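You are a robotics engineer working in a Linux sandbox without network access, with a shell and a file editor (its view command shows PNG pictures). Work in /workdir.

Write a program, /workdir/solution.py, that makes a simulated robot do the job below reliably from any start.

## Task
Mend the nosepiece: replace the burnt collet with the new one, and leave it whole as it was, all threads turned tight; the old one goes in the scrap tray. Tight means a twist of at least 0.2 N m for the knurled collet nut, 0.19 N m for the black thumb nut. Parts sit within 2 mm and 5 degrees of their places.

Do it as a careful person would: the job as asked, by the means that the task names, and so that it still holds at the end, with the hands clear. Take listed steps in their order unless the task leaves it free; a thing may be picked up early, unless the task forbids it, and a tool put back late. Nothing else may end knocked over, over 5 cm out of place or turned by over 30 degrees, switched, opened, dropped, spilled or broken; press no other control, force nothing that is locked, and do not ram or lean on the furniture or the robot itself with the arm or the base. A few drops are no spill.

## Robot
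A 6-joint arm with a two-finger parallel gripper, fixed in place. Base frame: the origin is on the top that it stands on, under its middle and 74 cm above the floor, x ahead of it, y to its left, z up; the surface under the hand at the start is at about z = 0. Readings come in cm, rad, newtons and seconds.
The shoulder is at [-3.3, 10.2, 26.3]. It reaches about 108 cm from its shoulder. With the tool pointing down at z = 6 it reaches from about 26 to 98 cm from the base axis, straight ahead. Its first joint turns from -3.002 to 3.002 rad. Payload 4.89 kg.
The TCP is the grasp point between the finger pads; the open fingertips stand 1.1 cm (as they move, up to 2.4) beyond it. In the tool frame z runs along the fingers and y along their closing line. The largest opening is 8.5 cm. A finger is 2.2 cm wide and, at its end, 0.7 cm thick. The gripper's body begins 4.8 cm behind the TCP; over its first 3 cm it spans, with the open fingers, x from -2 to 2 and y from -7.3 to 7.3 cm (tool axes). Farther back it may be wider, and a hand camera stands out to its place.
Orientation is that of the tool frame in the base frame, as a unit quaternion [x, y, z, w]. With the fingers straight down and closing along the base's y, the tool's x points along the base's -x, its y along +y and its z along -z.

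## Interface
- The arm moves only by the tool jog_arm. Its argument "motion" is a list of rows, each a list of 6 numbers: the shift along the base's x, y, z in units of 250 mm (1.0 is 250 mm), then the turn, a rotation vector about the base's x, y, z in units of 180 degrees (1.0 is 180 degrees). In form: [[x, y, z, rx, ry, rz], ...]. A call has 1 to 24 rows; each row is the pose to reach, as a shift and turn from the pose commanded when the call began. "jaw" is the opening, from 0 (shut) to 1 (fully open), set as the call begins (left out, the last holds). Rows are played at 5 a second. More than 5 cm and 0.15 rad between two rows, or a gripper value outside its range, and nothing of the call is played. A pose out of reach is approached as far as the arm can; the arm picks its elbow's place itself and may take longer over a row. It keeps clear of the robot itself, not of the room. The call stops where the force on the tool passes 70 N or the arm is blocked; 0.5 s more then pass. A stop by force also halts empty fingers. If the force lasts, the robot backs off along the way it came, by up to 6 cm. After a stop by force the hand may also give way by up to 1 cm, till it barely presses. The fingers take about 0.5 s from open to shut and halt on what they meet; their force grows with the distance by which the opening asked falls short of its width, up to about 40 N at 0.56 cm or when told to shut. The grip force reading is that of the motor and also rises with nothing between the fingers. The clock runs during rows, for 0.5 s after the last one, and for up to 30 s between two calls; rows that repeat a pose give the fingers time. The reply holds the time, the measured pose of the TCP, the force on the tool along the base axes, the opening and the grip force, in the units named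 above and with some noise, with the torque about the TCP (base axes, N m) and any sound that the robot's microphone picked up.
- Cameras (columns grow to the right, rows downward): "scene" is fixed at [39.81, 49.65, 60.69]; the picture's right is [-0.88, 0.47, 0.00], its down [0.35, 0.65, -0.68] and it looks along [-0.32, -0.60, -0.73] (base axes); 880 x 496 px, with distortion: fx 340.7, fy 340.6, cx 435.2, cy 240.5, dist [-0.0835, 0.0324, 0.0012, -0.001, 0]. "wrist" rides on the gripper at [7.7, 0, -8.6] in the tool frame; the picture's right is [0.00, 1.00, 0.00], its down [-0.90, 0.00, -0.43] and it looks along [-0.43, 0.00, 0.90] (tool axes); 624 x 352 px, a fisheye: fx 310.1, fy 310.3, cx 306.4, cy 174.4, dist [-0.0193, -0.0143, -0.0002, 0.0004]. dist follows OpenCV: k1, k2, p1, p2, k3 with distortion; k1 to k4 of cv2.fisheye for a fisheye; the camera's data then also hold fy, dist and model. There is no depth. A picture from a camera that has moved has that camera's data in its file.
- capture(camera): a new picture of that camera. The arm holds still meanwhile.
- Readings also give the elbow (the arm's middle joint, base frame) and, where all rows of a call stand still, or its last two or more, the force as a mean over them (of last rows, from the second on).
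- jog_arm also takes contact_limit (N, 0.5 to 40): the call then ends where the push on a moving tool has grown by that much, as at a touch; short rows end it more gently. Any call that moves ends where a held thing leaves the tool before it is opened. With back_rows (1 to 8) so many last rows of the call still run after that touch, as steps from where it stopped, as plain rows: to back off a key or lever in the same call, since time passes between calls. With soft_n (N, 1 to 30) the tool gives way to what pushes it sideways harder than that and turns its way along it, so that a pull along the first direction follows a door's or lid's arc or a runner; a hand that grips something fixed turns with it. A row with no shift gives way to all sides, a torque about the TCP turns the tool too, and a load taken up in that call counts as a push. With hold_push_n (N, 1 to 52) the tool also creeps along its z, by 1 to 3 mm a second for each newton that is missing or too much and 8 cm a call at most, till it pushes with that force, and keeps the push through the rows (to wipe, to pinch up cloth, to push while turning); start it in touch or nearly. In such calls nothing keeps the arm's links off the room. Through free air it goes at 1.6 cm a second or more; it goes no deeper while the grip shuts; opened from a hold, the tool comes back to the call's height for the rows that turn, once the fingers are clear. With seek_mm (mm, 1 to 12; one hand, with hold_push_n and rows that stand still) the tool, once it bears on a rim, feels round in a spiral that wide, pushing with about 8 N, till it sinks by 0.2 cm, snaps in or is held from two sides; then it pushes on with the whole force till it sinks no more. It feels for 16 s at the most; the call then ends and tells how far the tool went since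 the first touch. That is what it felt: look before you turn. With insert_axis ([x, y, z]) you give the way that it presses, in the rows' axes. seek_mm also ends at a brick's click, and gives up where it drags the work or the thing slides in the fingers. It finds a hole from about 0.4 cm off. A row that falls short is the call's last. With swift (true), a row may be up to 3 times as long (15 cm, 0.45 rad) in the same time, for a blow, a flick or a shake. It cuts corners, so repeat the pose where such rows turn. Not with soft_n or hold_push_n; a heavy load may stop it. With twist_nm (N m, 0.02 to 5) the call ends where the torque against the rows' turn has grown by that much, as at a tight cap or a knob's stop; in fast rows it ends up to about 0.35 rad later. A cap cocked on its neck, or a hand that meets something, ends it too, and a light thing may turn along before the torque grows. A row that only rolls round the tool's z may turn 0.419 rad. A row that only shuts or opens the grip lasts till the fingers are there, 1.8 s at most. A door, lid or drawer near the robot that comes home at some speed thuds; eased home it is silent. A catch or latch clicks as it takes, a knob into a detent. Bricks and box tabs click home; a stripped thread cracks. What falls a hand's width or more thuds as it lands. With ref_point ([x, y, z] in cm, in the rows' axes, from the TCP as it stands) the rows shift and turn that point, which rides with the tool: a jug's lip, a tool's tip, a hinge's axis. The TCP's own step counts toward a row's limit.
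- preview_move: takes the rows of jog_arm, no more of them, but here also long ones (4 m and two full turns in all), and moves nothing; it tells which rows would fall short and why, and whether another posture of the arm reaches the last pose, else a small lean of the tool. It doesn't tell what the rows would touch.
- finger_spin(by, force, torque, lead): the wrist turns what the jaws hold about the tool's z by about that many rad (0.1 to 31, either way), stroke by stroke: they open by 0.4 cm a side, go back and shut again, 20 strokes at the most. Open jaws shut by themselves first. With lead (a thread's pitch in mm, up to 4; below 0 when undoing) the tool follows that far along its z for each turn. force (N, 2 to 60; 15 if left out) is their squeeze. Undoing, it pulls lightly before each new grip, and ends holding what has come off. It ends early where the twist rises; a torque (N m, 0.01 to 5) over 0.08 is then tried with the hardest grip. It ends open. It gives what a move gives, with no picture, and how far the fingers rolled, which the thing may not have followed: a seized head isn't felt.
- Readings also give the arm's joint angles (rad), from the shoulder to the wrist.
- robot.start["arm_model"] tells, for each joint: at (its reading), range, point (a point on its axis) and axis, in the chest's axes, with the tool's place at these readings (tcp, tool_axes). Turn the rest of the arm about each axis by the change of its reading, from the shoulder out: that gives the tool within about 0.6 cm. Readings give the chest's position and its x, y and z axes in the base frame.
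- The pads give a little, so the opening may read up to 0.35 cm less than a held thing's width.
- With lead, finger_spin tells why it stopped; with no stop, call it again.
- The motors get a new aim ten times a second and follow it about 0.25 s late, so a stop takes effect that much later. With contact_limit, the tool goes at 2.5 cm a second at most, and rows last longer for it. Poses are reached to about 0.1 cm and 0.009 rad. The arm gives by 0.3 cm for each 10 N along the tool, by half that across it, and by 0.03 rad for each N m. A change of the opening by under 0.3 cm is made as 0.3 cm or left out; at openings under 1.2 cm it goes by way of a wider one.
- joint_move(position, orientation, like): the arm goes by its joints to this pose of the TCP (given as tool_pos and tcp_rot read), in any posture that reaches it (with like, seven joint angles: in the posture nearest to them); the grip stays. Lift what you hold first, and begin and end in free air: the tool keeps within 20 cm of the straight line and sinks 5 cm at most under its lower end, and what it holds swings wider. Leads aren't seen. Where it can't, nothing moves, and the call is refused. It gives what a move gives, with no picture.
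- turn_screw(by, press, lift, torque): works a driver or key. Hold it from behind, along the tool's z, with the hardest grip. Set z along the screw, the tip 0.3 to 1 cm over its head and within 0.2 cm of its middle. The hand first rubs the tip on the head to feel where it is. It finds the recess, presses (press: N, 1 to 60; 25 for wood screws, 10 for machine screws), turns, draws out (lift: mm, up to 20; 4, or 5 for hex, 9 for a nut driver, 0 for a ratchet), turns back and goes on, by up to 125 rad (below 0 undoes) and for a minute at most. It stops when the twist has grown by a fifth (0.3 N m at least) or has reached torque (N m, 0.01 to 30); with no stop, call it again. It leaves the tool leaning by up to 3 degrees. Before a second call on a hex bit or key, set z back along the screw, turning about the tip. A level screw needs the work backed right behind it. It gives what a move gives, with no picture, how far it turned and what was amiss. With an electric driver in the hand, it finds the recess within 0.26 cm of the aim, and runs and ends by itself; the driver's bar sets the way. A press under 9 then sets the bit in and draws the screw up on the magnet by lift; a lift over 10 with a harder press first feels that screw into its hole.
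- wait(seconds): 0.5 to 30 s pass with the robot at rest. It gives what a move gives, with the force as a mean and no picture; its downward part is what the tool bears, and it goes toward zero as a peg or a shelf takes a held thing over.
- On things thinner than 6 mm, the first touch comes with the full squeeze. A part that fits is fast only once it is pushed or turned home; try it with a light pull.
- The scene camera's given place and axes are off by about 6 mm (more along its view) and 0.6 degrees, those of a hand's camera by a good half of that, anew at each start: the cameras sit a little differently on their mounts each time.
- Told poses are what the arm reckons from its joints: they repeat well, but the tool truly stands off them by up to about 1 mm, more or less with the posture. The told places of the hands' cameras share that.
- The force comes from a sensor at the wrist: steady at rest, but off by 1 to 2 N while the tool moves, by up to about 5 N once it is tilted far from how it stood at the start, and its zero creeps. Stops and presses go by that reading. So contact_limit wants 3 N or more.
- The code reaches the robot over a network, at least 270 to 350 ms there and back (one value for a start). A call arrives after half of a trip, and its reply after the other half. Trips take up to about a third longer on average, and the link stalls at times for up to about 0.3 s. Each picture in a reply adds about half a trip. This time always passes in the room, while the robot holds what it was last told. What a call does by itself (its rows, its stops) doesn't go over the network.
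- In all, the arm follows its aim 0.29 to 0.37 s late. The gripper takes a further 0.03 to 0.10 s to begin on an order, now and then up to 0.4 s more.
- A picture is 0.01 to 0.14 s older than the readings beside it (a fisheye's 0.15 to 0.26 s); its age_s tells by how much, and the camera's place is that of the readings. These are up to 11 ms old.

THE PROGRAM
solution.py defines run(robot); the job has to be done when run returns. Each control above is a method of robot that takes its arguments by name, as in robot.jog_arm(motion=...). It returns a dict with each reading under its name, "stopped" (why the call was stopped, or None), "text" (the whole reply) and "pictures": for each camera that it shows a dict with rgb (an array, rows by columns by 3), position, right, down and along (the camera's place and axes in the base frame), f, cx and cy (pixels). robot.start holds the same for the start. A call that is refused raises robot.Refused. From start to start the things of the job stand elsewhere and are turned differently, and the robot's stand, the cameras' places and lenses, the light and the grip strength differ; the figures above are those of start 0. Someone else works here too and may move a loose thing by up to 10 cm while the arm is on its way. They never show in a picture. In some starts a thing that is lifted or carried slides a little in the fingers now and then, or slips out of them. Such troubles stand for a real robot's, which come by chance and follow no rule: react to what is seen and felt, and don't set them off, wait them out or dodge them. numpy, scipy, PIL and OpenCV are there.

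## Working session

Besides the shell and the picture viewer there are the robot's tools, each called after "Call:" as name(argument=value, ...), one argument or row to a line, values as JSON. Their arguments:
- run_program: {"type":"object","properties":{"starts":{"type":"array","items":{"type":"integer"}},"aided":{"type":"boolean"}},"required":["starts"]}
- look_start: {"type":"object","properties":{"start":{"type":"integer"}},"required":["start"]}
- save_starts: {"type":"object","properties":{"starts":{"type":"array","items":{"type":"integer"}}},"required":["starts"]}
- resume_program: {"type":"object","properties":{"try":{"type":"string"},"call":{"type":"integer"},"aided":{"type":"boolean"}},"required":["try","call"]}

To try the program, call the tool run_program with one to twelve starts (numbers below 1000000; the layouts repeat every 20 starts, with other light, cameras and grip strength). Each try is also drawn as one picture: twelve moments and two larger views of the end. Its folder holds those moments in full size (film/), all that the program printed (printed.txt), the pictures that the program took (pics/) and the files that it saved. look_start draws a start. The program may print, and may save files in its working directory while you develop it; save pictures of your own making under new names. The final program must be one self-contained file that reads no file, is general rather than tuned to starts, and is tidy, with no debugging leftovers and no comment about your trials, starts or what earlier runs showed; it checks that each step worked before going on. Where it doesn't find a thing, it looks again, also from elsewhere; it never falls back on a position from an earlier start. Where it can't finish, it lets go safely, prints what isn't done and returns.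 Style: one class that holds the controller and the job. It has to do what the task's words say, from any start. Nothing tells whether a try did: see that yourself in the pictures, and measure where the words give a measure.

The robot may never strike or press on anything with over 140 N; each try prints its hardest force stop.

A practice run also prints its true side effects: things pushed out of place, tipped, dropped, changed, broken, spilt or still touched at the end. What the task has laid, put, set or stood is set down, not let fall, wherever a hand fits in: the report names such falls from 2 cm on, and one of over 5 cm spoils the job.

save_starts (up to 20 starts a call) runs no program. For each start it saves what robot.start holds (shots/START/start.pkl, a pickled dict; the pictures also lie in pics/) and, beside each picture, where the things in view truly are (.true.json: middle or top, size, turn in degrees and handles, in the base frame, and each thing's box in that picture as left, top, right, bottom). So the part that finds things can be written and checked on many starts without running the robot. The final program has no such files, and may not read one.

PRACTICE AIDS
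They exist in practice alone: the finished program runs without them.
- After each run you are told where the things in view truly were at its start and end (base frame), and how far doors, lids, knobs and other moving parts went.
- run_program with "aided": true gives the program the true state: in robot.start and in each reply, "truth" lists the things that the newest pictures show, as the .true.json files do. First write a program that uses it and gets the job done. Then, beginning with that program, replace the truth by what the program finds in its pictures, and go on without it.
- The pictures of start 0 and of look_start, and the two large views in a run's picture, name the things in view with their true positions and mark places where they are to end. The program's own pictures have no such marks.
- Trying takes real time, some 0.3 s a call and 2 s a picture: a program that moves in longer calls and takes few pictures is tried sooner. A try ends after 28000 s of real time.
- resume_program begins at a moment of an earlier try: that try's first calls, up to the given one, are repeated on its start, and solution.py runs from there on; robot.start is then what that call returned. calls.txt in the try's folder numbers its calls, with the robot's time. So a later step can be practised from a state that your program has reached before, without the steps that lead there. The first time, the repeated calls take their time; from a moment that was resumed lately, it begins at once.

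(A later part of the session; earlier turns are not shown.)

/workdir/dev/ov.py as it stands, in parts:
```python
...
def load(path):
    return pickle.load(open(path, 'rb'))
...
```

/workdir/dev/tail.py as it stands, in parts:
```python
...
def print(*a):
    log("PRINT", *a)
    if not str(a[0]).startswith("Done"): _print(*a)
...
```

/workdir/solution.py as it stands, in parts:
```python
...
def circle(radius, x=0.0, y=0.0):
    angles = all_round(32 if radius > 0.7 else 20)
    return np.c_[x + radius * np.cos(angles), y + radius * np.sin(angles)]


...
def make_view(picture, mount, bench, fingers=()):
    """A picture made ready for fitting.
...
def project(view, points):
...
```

View /workdir/runs/052_start1032/film.png

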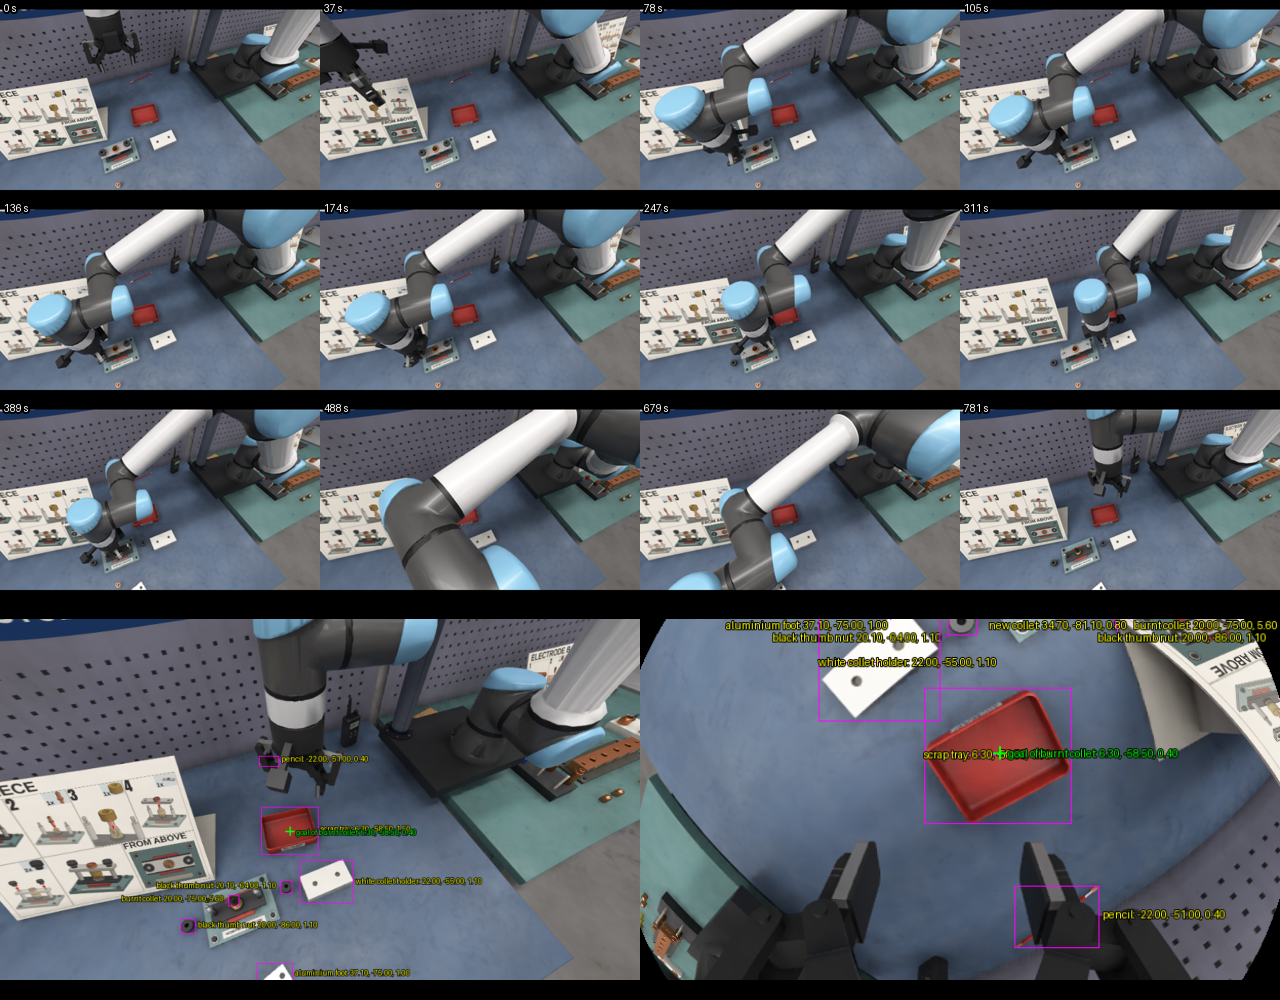

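Call:
run_program(
  starts=[1036,1037,1038,1039,1040,1041,1042,1043,1044,1045,1046,1047],
)

```text
start 1036: the program ran to its end; ended at 1310 s after 609 calls; force stops 0; side effects: none; picture: runs/053_start1036/film.png
truly, at the start (base frame, cm): new collet middle [76.8, 11.6, 2.0], turned 18.0 degrees; aluminium foot middle [75.0, 5.0, 7.6], turned -180.0 degrees; knurled collet nut middle [75.0, 5.0, 5.1], turned -180.0 degrees; black thumb nut middle [79.8, 5.0, 8.6], turned -180.0 degrees; black thumb nut middle [70.2, 5.0, 8.6], turned -180.0 degrees; gun scrap top [51.6, -10.8, 0.4], turned -162.0 degrees; white collet holder middle [55.0, 7.0, 1.1], turned 180.0 degrees
truly, at the end (base frame, cm): aluminium foot middle [75.0, 5.0, 7.5], turned 179.0 degrees; knurled collet nut middle [75.0, 5.0, 5.1], turned -63.0 degrees; black thumb nut middle [79.8, 5.0, 8.6], turned 171.0 degrees; black thumb nut middle [70.2, 5.0, 8.6], turned 173.0 degrees; burnt collet middle [51.6, -10.9, 2.4], turned 151.0 degrees; gun scrap top [51.6, -10.8, 0.4], turned -162.0 degrees; scrap tray middle [51.6, -10.8, 1.5], turned -162.0 degrees; white collet holder middle [55.0, 7.0, 1.1], turned 180.0 degrees; pencil middle [51.0, -37.0, 0.4], turned -168.0 degrees; two-way radio middle [28.0, -34.0, 9.3], turned -168.0 degrees
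Done: take the left thumb nut off.
Done: take the right thumb nut off.
Done: take the foot off.
Done: take the collet nut off.
Done: put the burnt collet in the scrap tray.
Done: put the new collet in.
Done: screw the collet nut on.
Done: put the foot on.
Done: screw the left thumb nut on.
Done: screw the right thumb nut on.
Done: see that the burnt collet is still in the tray.

start 1037: the program ran to its end; ended at 1466 s after 692 calls; force stops 0; side effects: none; picture: runs/053_start1037/film.png
truly, at the start (base frame, cm): new collet middle [29.1, -58.5, 2.0], turned -82.0 degrees; aluminium foot middle [20.0, -75.0, 7.5], turned 90.0 degrees; knurled collet nut middle [20.0, -75.0, 5.1], turned 90.0 degrees; black thumb nut middle [20.0, -79.8, 8.6], turned 90.0 degrees; black thumb nut middle [20.0, -70.2, 8.6], turned 90.0 degrees; burnt collet middle [20.0, -75.0, 5.6], turned 90.0 degrees; gun scrap top [4.5, -58.8, 0.4], turned 61.0 degrees; white collet holder middle [22.0, -55.0, 1.1], turned 90.0 degrees; scrap tray middle [4.5, -58.8, 1.5], turned 61.0 degrees
truly, at the end (base frame, cm): new collet middle [20.0, -75.0, 5.6], turned -98.0 degrees; aluminium foot middle [20.0, -75.0, 7.5], turned 90.0 degrees; knurled collet nut middle [20.0, -75.0, 5.1], turned -86.0 degrees; black thumb nut middle [20.0, -79.8, 8.6], turned 88.0 degrees; black thumb nut middle [20.0, -70.2, 8.6], turned -9.0 degrees; burnt collet middle [4.4, -58.9, 2.4], turned 75.0 degrees; gun scrap top [4.5, -58.8, 0.4], turned 61.0 degrees; scrap tray middle [4.5, -58.8, 1.5], turned 61.0 degrees; white collet holder middle [22.0, -55.0, 1.1], turned 90.0 degrees; pencil middle [-22.0, -51.0, 0.4], turned 102.0 degrees; two-way radio middle [-19.0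, -28.0, 9.2], turned 102.0 degrees; leaflet middle [-2.0, -98.9, 13.3], turned 101.0 degrees
Done: take the left thumb nut off.
Trying again: the right thumb nut slipped out of the fingers.
Done: take the right thumb nut off.
Done: take the foot off.
Done: take the collet nut off.
Done: put the burnt collet in the scrap tray.
Done: put the new collet in.
Done: screw the collet nut on.
Done: put the foot on.
Done: screw the left thumb nut on.
Done: screw the right thumb nut on.
Done: see that the burnt collet is still in the tray.

start 1038: the program ran to its end; ended at 1445 s after 660 calls; force stops 0; side effects: none; picture: runs/053_start1038/film.png
truly, at the start (base frame, cm): new collet middle [66.4, 19.3, 2.0], turned 167.0 degrees; aluminium foot middle [75.0, 0.0, 7.6], turned -180.0 degrees; knurled collet nut middle [75.0, 0.0, 5.1], turned -180.0 degrees; black thumb nut middle [79.8, 0.0, 8.6], turned -180.0 degrees; black thumb nut middle [70.2, 0.0, 8.6], turned -180.0 degrees; gun scrap top [52.0, -14.3, 0.4], turned -163.0 degrees; two-way radio middle [28.0, -39.0, 9.3], turned -168.0 degrees; pencil middle [51.0, -42.0, 0.4], turned -168.0 degrees; scrap tray middle [52.0, -14.3, 1.5], turned -163.0 degrees
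truly, at the end (base frame, cm): aluminium foot middle [74.9, 0.1, 7.5], turned 180.0 degrees; knurled collet nut middle [75.0, 0.0, 5.1], turned 3.0 degrees; black thumb nut middle [79.8, 0.0, 8.6], turned 175.0 degrees; black thumb nut middle [70.2, 0.0, 8.6], turned -176.0 degrees; burnt collet middle [52.1, -14.4, 2.4], turned 151.0 degrees; gun scrap top [52.0, -14.3, 0.4], turned -163.0 degrees; scrap tray middle [52.0, -14.3, 1.5], turned -163.0 degrees; white collet holder middle [55.0, 2.0, 1.1], turned 180.0 degrees; pencil middle [51.0, -42.0, 0.4], turned -168.0 degrees; leaflet middle [84.0, -23.3, 13.3], turned 165.0 degrees; two-way radio middle [28.0, -39.0, 9.3], turned -168.0 degrees
Done: take the left thumb nut off.
Done: take the right thumb nut off.
Done: take the foot off.
Done: take the collet nut off.
Done: put the burnt collet in the scrap tray.
Done: put the new collet in.
Done: screw the collet nut on.
Trying again: the foot slipped out of the fingers.
Done: put the foot on.
Done: screw the left thumb nut on.
Done: screw the right thumb nut on.
Done: see that the burnt collet is still in the tray.

start 1039: the program ran to its end; ended at 1372 s after 630 calls; force stops 0; side effects: none; picture: runs/053_start1039/film.png
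truly, at the start (base frame, cm): new collet middle [81.9, 25.7, 2.0], turned 18.0 degrees; aluminium foot middle [75.0, 10.0, 7.6], turned -180.0 degrees; knurled collet nut middle [75.0, 10.0, 5.1], turned -180.0 degrees; black thumb nut middle [79.8, 10.0, 8.6], turned -180.0 degrees; black thumb nut middle [70.2, 10.0, 8.6], turned -180.0 degrees; gun scrap top [51.1, -1.4, 0.4], turned 153.0 degrees; two-way radio middle [28.0, -29.0, 9.3], turned -168.0 degrees; pencil middle [51.0, -32.0, 0.4], turned -168.0 degrees
truly, at the end (base frame, cm): aluminium foot middle [75.0, 10.0, 7.5], turned 179.0 degrees; knurled collet nut middle [75.0, 10.0, 5.1], turned 1.0 degrees; black thumb nut middle [79.8, 10.0, 8.6], turned 172.0 degrees; black thumb nut middle [70.2, 10.0, 8.6], turned 174.0 degrees; burnt collet middle [51.1, -1.5, 2.4], turned 165.0 degrees; gun scrap top [51.1, -1.4, 0.4], turned 153.0 degrees; scrap tray middle [51.1, -1.4, 1.5], turned 153.0 degrees; white collet holder middle [55.0, 12.0, 1.1], turned 180.0 degrees; pencil middle [51.0, -32.0, 0.4], turned -168.0 degrees; two-way radio middle [28.0, -29.0, 9.3], turned -168.0 degrees; leaflet middle [86.6, -22.9, 13.3], turned 177.0 degrees
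Done: take the left thumb nut off.
Done: take the right thumb nut off.
Done: take the foot off.
Done: take the collet nut off.
Done: put the burnt collet in the scrap tray.
Done: put the new collet in.
Done: screw the collet nut on.
Done: put the foot on.
Done: screw the left thumb nut on.
Done: screw the right thumb nut on.
Done: see that the burnt collet is still in the tray.

start 1040: the program ran to its end; ended at 1276 s after 633 calls; force stops 0; side effects: none; picture: runs/053_start1040/film.png
truly, at the start (base frame, cm): new collet middle [73.3, 19.8, 2.0], turned 127.0 degrees; aluminium foot middle [75.0, 10.0, 7.6], turned -180.0 degrees; knurled collet nut middle [75.0, 10.0, 5.1], turned -180.0 degrees; black thumb nut middle [79.8, 10.0, 8.6], turned -180.0 degrees; black thumb nut middle [70.2, 10.0, 8.6], turned -180.0 degrees; gun scrap top [51.2, -3.4, 0.4], turned -152.0 degrees; scrap tray middle [51.2, -3.4, 1.5], turned -152.0 degrees; white collet holder middle [55.0, 12.0, 1.1], turned 180.0 degrees; pencil middle [51.0, -32.0, 0.4], turned -168.0 degrees; leaflet middle [93.1, -22.4, 13.3], turned -172.0 degrees
truly, at the end (base frame, cm): aluminium foot middle [75.1, 10.0, 7.5], turned 179.0 degrees; knurled collet nut middle [75.0, 10.0, 5.1], turned 0.0 degrees; black thumb nut middle [79.8, 10.0, 8.6], turned 176.0 degrees; black thumb nut middle [70.2, 10.0, 8.6], turned 171.0 degrees; burnt collet middle [51.3, -3.6, 2.4], turned 165.0 degrees; gun scrap top [51.2, -3.4, 0.4], turned -152.0 degrees; scrap tray middle [51.2, -3.4, 1.5], turned -152.0 degrees; white collet holder middle [55.0, 12.0, 1.1], turned 180.0 degrees; pencil middle [51.0, -32.0, 0.4], turned -168.0 degrees; two-way radio middle [28.0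, -29.0, 9.3], turned -168.0 degrees
Done: take the left thumb nut off.
Done: take the right thumb nut off.
Done: take the foot off.
Done: take the collet nut off.
Done: put the burnt collet in the scrap tray.
Done: put the new collet in.
Done: screw the collet nut on.
Done: put the foot on.
Done: screw the left thumb nut on.
Done: screw the right thumb nut on.
Done: see that the burnt collet is still in the tray.

start 1041: the program ran to its end; ended at 1 s after 1 calls; force stops 0; side effects: none; picture: runs/053_start1041/film.png
truly, at the start (base frame, cm): new collet middle [10.7, -67.2, 2.0], turned -130.0 degrees; aluminium foot middle [19.9, -75.0, 7.5], turned 90.0 degrees; knurled collet nut middle [19.9, -75.0, 5.1], turned 90.0 degrees; black thumb nut middle [19.9, -79.8, 8.6], turned 90.0 degrees; black thumb nut middle [19.9, -70.2, 8.6], turned 90.0 degrees; gun scrap top [11.4, -55.2, 0.4], turned 91.0 degrees; two-way radio middle [-19.1, -28.0, 9.2], turned 102.0 degrees; pencil middle [-22.1, -51.0, 0.4], turned 102.0 degrees
truly, at the end (base frame, cm): new collet middle [10.7, -67.2, 2.0], turned -130.0 degrees; aluminium foot middle [19.9, -75.0, 7.5], turned 90.0 degrees; knurled collet nut middle [19.9, -75.0, 5.1], turned 90.0 degrees; black thumb nut middle [19.9, -79.8, 8.6], turned 90.0 degrees; black thumb nut middle [19.9, -70.2, 8.6], turned 90.0 degrees; gun scrap top [11.4, -55.2, 0.4], turned 91.0 degrees; two-way radio middle [-19.1, -28.0, 9.2], turned 102.0 degrees; pencil middle [-22.1, -51.0, 0.4], turned 102.0 degrees
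Stopped: the arm stands bent over backwards, with no safe way round the robot's post. Not done: take the left thumb nut off; take the right thumb nut off; take the foot off; take the collet nut off; put the burnt collet in the scrap tray; put the new collet in; screw the collet nut on; put the foot on; screw the left thumb nut on; screw the right thumb nut on; see that the burnt collet is still in the tray.

start 1042: the program ran to its end; ended at 1292 s after 619 calls; force stops 0; side effects: none; picture: runs/053_start1042/film.png
truly, at the start (base frame, cm): new collet middle [64.0, 4.5, 2.0], turned -108.0 degrees; aluminium foot middle [80.0, -5.0, 7.6], turned 0.0 degrees; knurled collet nut middle [80.0, -5.0, 5.1], turned 0.0 degrees; black thumb nut middle [75.2, -5.0, 8.6], turned 0.0 degrees; black thumb nut middle [84.8, -5.0, 8.6], turned 0.0 degrees; gun scrap top [96.3, 14.6, 0.4], turned -9.0 degrees
truly, at the end (base frame, cm): new collet middle [80.0, -5.0, 5.6], turned -95.0 degrees; aluminium foot middle [80.0, -5.0, 7.5], turned -1.0 degrees; knurled collet nut middle [80.0, -5.0, 5.1], turned 178.0 degrees; black thumb nut middle [75.2, -5.0, 8.6], turned -3.0 degrees; black thumb nut middle [84.8, -5.0, 8.6], turned -2.0 degrees; burnt collet middle [96.2, 14.8, 2.4], turned -75.0 degrees; gun scrap top [96.3, 14.6, 0.4], turned -9.0 degrees; scrap tray middle [96.3, 14.6, 1.5], turned -9.0 degrees; white collet holder middle [100.0, -7.0, 1.1], turned 0.0 degrees; pencil middle [104.0, 37.0, 0.4], turned 12.0 degrees; leaflet middle [57.1, 20.2, 13.3], turned -6.0 degrees; two-way radio middle [127.0, 34.0, 9.3], turned 12.0 degrees
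Done: take the left thumb nut off.
Done: take the right thumb nut off.
Done: take the foot off.
Done: take the collet nut off.
Done: put the burnt collet in the scrap tray.
Done: put the new collet in.
Done: screw the collet nut on.
Done: put the foot on.
Done: screw the left thumb nut on.
Done: screw the right thumb nut on.
Done: see that the burnt collet is still in the tray.

start 1043: the program ran to its end; ended at 1359 s after 619 calls; force stops 0; side effects: none; picture: runs/053_start1043/film.png
truly, at the start (base frame, cm): new collet middle [75.3, 15.3, 2.0], turned -63.0 degrees; aluminium foot middle [75.0, 5.0, 7.6], turned -180.0 degrees; knurled collet nut middle [75.0, 5.0, 5.1], turned -180.0 degrees; black thumb nut middle [79.8, 5.0, 8.6], turned -180.0 degrees; black thumb nut middle [70.2, 5.0, 8.6], turned -180.0 degrees; gun scrap top [58.2, -14.5, 0.4], turned -165.0 degrees; white collet holder middle [55.0, 7.0, 1.1], turned -180.0 degrees; scrap tray middle [58.2, -14.5, 1.5], turned -165.0 degrees
truly, at the end (base frame, cm): aluminium foot middle [75.1, 5.1, 7.5], turned 180.0 degrees; knurled collet nut middle [75.0, 5.0, 5.1], turned -2.0 degrees; black thumb nut middle [79.8, 5.0, 8.6], turned 175.0 degrees; black thumb nut middle [70.2, 5.0, 8.6], turned 174.0 degrees; burnt collet middle [58.2, -14.7, 2.4], turned 150.0 degrees; gun scrap top [58.2, -14.5, 0.4], turned -165.0 degrees; scrap tray middle [58.2, -14.5, 1.5], turned -165.0 degrees; pencil middle [51.0, -37.0, 0.4], turned -168.0 degrees; white collet holder middle [55.0, 7.0, 1.1], turned -180.0 degrees; two-way radio middle [28.0, -34.0, 9.3], turned -168.0 degrees; leaflet middle [96.5, -20.5, 13.3], turned 165.0 degrees
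Done: take the left thumb nut off.
Done: take the right thumb nut off.
Done: take the foot off.
Done: take the collet nut off.
Done: put the burnt collet in the scrap tray.
Done: put the new collet in.
Done: screw the collet nut on.
Trying again: the foot slipped out of the fingers.
Done: put the foot on.
Done: screw the left thumb nut on.
Done: screw the right thumb nut on.
Done: see that the burnt collet is still in the tray.

start 1044: the program ran to its end; ended at 1342 s after 644 calls; force stops 0; side effects: none; picture: runs/053_start1044/film.png
truly, at the start (base frame, cm): new collet middle [57.5, 4.4, 2.0], turned 78.0 degrees; aluminium foot middle [75.0, -5.0, 7.6], turned -180.0 degrees; knurled collet nut middle [75.0, -5.0, 5.1], turned -180.0 degrees; black thumb nut middle [79.8, -5.0, 8.6], turned -180.0 degrees; black thumb nut middle [70.2, -5.0, 8.6], turned -180.0 degrees; gun scrap top [62.3, -17.9, 0.4], turned 146.0 degrees
truly, at the end (base frame, cm): aluminium foot middle [75.0, -4.9, 7.5], turned 180.0 degrees; knurled collet nut middle [75.0, -5.0, 5.1], turned 2.0 degrees; black thumb nut middle [79.8, -5.0, 8.6], turned 177.0 degrees; black thumb nut middle [70.2, -5.0, 8.6], turned 175.0 degrees; burnt collet middle [62.4, -17.9, 2.4], turned 150.0 degrees; gun scrap top [62.3, -17.9, 0.4], turned 146.0 degrees; scrap tray middle [62.3, -17.9, 1.5], turned 146.0 degrees; white collet holder middle [55.0, -3.0, 1.1], turned 180.0 degrees; pencil middle [51.0, -47.0, 0.4], turned -168.0 degrees; leaflet middle [97.0, -24.1, 13.3], turned -172.0 degrees
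Done: take the left thumb nut off.
Done: take the right thumb nut off.
Done: take the foot off.
Done: take the collet nut off.
Done: put the burnt collet in the scrap tray.
Done: put the new collet in.
Done: screw the collet nut on.
Done: put the foot on.
Done: screw the left thumb nut on.
Done: screw the right thumb nut on.
Done: see that the burnt collet is still in the tray.

start 1045: the program ran to its end; ended at 1296 s after 604 calls; force stops 0; side effects: none; picture: runs/053_start1045/film.png
truly, at the start (base frame, cm): new collet middle [57.5, 8.7, 2.0], turned 68.0 degrees; aluminium foot middle [75.0, -5.0, 7.6], turned -180.0 degrees; knurled collet nut middle [75.0, -5.0, 5.1], turned -180.0 degrees; black thumb nut middle [79.8, -5.0, 8.6], turned -180.0 degrees; black thumb nut middle [70.2, -5.0, 8.6], turned -180.0 degrees; gun scrap top [50.7, -19.8, 0.4], turned -170.0 degrees; white collet holder middle [55.0, -3.0, 1.1], turned -180.0 degrees
truly, at the end (base frame, cm): aluminium foot middle [75.1, -5.0, 7.5], turned 180.0 degrees; knurled collet nut middle [75.0, -5.0, 5.1], turned 0.0 degrees; black thumb nut middle [79.8, -5.0, 8.6], turned 174.0 degrees; black thumb nut middle [70.2, -5.0, 8.6], turned 157.0 degrees; burnt collet middle [50.6, -20.0, 2.4], turned 135.0 degrees; gun scrap top [50.7, -19.8, 0.4], turned -170.0 degrees; scrap tray middle [50.7, -19.8, 1.5], turned -170.0 degrees; white collet holder middle [55.0, -3.0, 1.1], turned -180.0 degrees; pencil middle [51.0, -47.0, 0.4], turned -168.0 degrees; two-way radio middle [28.0, -44.0, 9.3], turned -168.0 degrees
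Done: take the left thumb nut off.
Done: take the right thumb nut off.
Done: take the foot off.
Done: take the collet nut off.
Done: put the burnt collet in the scrap tray.
Done: put the new collet in.
Done: screw the collet nut on.
Done: put the foot on.
Done: screw the left thumb nut on.
Done: screw the right thumb nut on.
Done: see that the burnt collet is still in the tray.

start 1046: the program ran to its end; ended at 1494 s after 700 calls; force stops 0; side effects: none; picture: runs/053_start1046/film.png
truly, at the start (base frame, cm): new collet middle [58.8, 15.0, 0.8], turned 167.0 degrees; aluminium foot middle [75.0, 0.0, 7.6], turned -180.0 degrees; knurled collet nut middle [75.0, 0.0, 5.1], turned -180.0 degrees; black thumb nut middle [79.8, 0.0, 8.6], turned -180.0 degrees; black thumb nut middle [70.2, 0.0, 8.6], turned -180.0 degrees; gun scrap top [53.8, -5.7, 0.4], turned 176.0 degrees
truly, at the end (base frame, cm): aluminium foot middle [75.0, 0.0, 7.5], turned 180.0 degrees; knurled collet nut middle [75.0, 0.0, 5.1], turned -3.0 degrees; black thumb nut middle [79.8, 0.0, 8.6], turned -167.0 degrees; black thumb nut middle [70.2, 0.0, 8.6], turned 177.0 degrees; burnt collet middle [53.6, -5.9, 2.4], turned 149.0 degrees; gun scrap top [53.8, -5.7, 0.4], turned 176.0 degrees; scrap tray middle [53.8, -5.7, 1.5], turned 176.0 degrees; white collet holder middle [58.0, 7.0, 1.1], turned 165.0 degrees; pencil middle [51.0, -42.0, 0.4], turned -168.0 degrees; two-way radio middle [28.0, -39.0, 9.3], turned -168.0 degrees
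Done: take the left thumb nut off.
Done: take the right thumb nut off.
Done: take the foot off.
Done: take the collet nut off.
Done: put the burnt collet in the scrap tray.
Done: put the new collet in.
Done: screw the collet nut on.
Done: put the foot on.
Trying again: the left thumb nut slipped out of the fingers.
Done: screw the left thumb nut on.
Done: screw the right thumb nut on.
Done: see that the burnt collet is still in the tray.

start 1047: the program ran to its end; ended at 1314 s after 594 calls; force stops 0; side effects: none; picture: runs/053_start1047/film.png
truly, at the start (base frame, cm): new collet middle [80.5, 23.1, 2.0], turned 122.0 degrees; aluminium foot middle [75.0, 10.0, 7.6], turned -180.0 degrees; knurled collet nut middle [75.0, 10.0, 5.1], turned -180.0 degrees; black thumb nut middle [79.8, 10.0, 8.6], turned -180.0 degrees; black thumb nut middle [70.2, 10.0, 8.6], turned -180.0 degrees; burnt collet middle [75.0, 10.0, 5.6], turned -180.0 degrees; gun scrap top [55.0, 0.3, 0.4], turned -1.0 degrees; white collet holder middle [55.0, 12.0, 1.1], turned -180.0 degrees; scrap tray middle [55.0, 0.3, 1.5], turned -1.0 degrees
truly, at the end (base frame, cm): aluminium foot middle [75.0, 10.1, 7.5], turned 180.0 degrees; knurled collet nut middle [75.0, 10.0, 5.1], turned 3.0 degrees; black thumb nut middle [79.8, 10.0, 8.6], turned 174.0 degrees; black thumb nut middle [70.2, 10.0, 8.6], turned 176.0 degrees; burnt collet middle [54.9, 0.5, 2.4], turned 166.0 degrees; gun scrap top [55.0, 0.3, 0.4], turned -1.0 degrees; scrap tray middle [55.0, 0.3, 1.5], turned -1.0 degrees; white collet holder middle [55.0, 12.0, 1.1], turned -180.0 degrees; pencil middle [51.0, -32.0, 0.4], turned -168.0 degrees; two-way radio middle [28.0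, -29.0, 9.3], turned -168.0 degrees
Done: take the left thumb nut off.
Done: take the right thumb nut off.
Done: take the foot off.
Done: take the collet nut off.
Done: put the burnt collet in the scrap tray.
Done: put the new collet in.
Done: screw the collet nut on.
Done: put the foot on.
Done: screw the left thumb nut on.
Done: screw the right thumb nut on.
Done: see that the burnt collet is still in the tray.
```

```bash
cd /workdir && python3 - <<'EOF'
import pickle,numpy as np,cv2
import solution as S
ims=[]
for n in (117,1021):
    st=pickle.load(open(f'shots/{n}/start.pkl','rb')); p=st['pictures']['scene']; v=S.make_view(p,np.eye(4),S.BENCH_COLOUR)
    im=p['rgb'][...,::-1].copy()
    for z,c in ((0,(0,255,0)),(40,(0,255,255)),(45,(255,0,255)),(50,(0,0,255)),(55,(255,255,0))):
        px=S.project(v,np.linspace([-28,-110,z],[-28,40,z],60))
        for q in px:
            if abs(q).max()<2000: cv2.circle(im,tuple(q.round().astype(int).tolist()),1,c,-1)
    for q in S.project(v,np.linspace([-8,-19,0],[-8,-19,70],30)):
        if abs(q).max()<2000: cv2.circle(im,tuple(q.round().astype(int).tolist()),2,(0,128,255),-1)
    ims.append(im)
cv2.imwrite('viz/peg.png',np.vstack(ims))
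EOF
```

```text
(no output)
```

View /workdir/viz/peg.png

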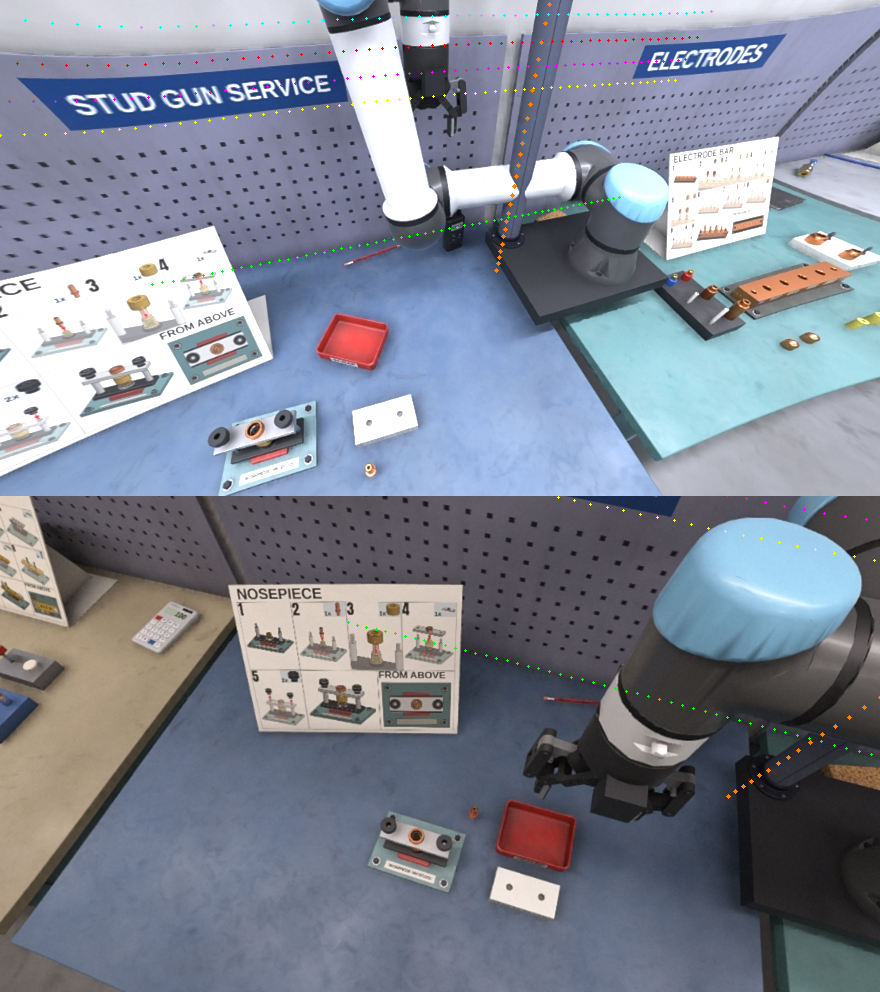

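```bash
cd /workdir && cmp solution.py dev/final_v2.py && echo same && wc -l solution.py && python -c "import ast;ast.parse(open('solution.py').read());print('parses')" && grep -nE "open\(|truth|pickle|imwrite|np\.load|np\.save" solution.py; grep -nE "^class |^def " solution.py; ls -t runs | head -5
```

```text
same
1438 solution.py
parses
36:def rotation(vector):
40:def frame(position=(0, 0, 0), turn=(0, 0, 0)):
48:def raised(pose, height):
52:def moved(pose, points):
56:def unit(vectors):
60:def wrapped(angle):
64:def heading(angle):
68:def bearing(vector):
72:def angle_between(a, b):
76:def swing(a, b):
81:def all_round(count):
85:def attitude(yaw, lean=(0, 0, 0)):
90:def yaw_and_lean(pose):
95:def circle(radius, x=0.0, y=0.0):
100:def oblong(x0, x1, y0, y1):
104:def chamfered(x, y, cut):
109:def edge_rows(start, end, face_a, face_b, sharp):
116:def solid(outline, z0, z1, taper=1.0, sharp=(True, True)):
132:def mark(outline, z, facing=1):
139:def shape_of(*pieces):
146:def joined(things):
158:def middle_of(shape, pose):
162:def resting(shape, turn, spot):
169:def hidden(shape, points, eye):
209:def tip_length(width):
214:def block(low, high, spacing):
220:def finger_blocks(width):
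235:def hand_points(width):
239:def arm_joints(tool):
248:def within_reach(tool):
252:def into_reach(tool):
259:def bowl(radius):
269:def arm_points(tool):
279:def make_view(picture, mount, bench, fingers=()):
303:def project(view, points):
320:def sample(image, pixels):
329:def ramp(value, zero, one):
333:def paint_map(view, paint):
356:def ground_grid(centre, span, cell, z=0.0):
362:def bench_colour(picture, mount, points, share):
373:def ground_plan(views, paint, grid):
384:def guesses(views, shape, paint, turns, grid, weight=1.0, levels=(0.0,)):
408:def visible_edges(view, shape, pose, screen=None):
425:def edge_search(view, pixels, normals, reach):
442:def adjust(views, shape, pose, spread, reaches, basis=None, screen=None, mount_spread=(0,) * 6):
473:def agreement(views, shape, pose, paint=None, screen=None):
488:def best_fit(views, shape, paint, poses, spread, screen=None, possible=lambda pose: True):
499:def stand_evidence(view, grid, weight, prior):
522:def make_thing(name, shape, paint, turns=FLAT, **more):
531:def make_part(name, shape, paint, **measures):
545:def tilt_of(pose):
549:def pitch_of(grip):
554:def upward_of(grip):
561:class Mender:
1437:def run(robot):
053_start1046
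053_start1037
053_start1038
053_start1044
053_start1039
```

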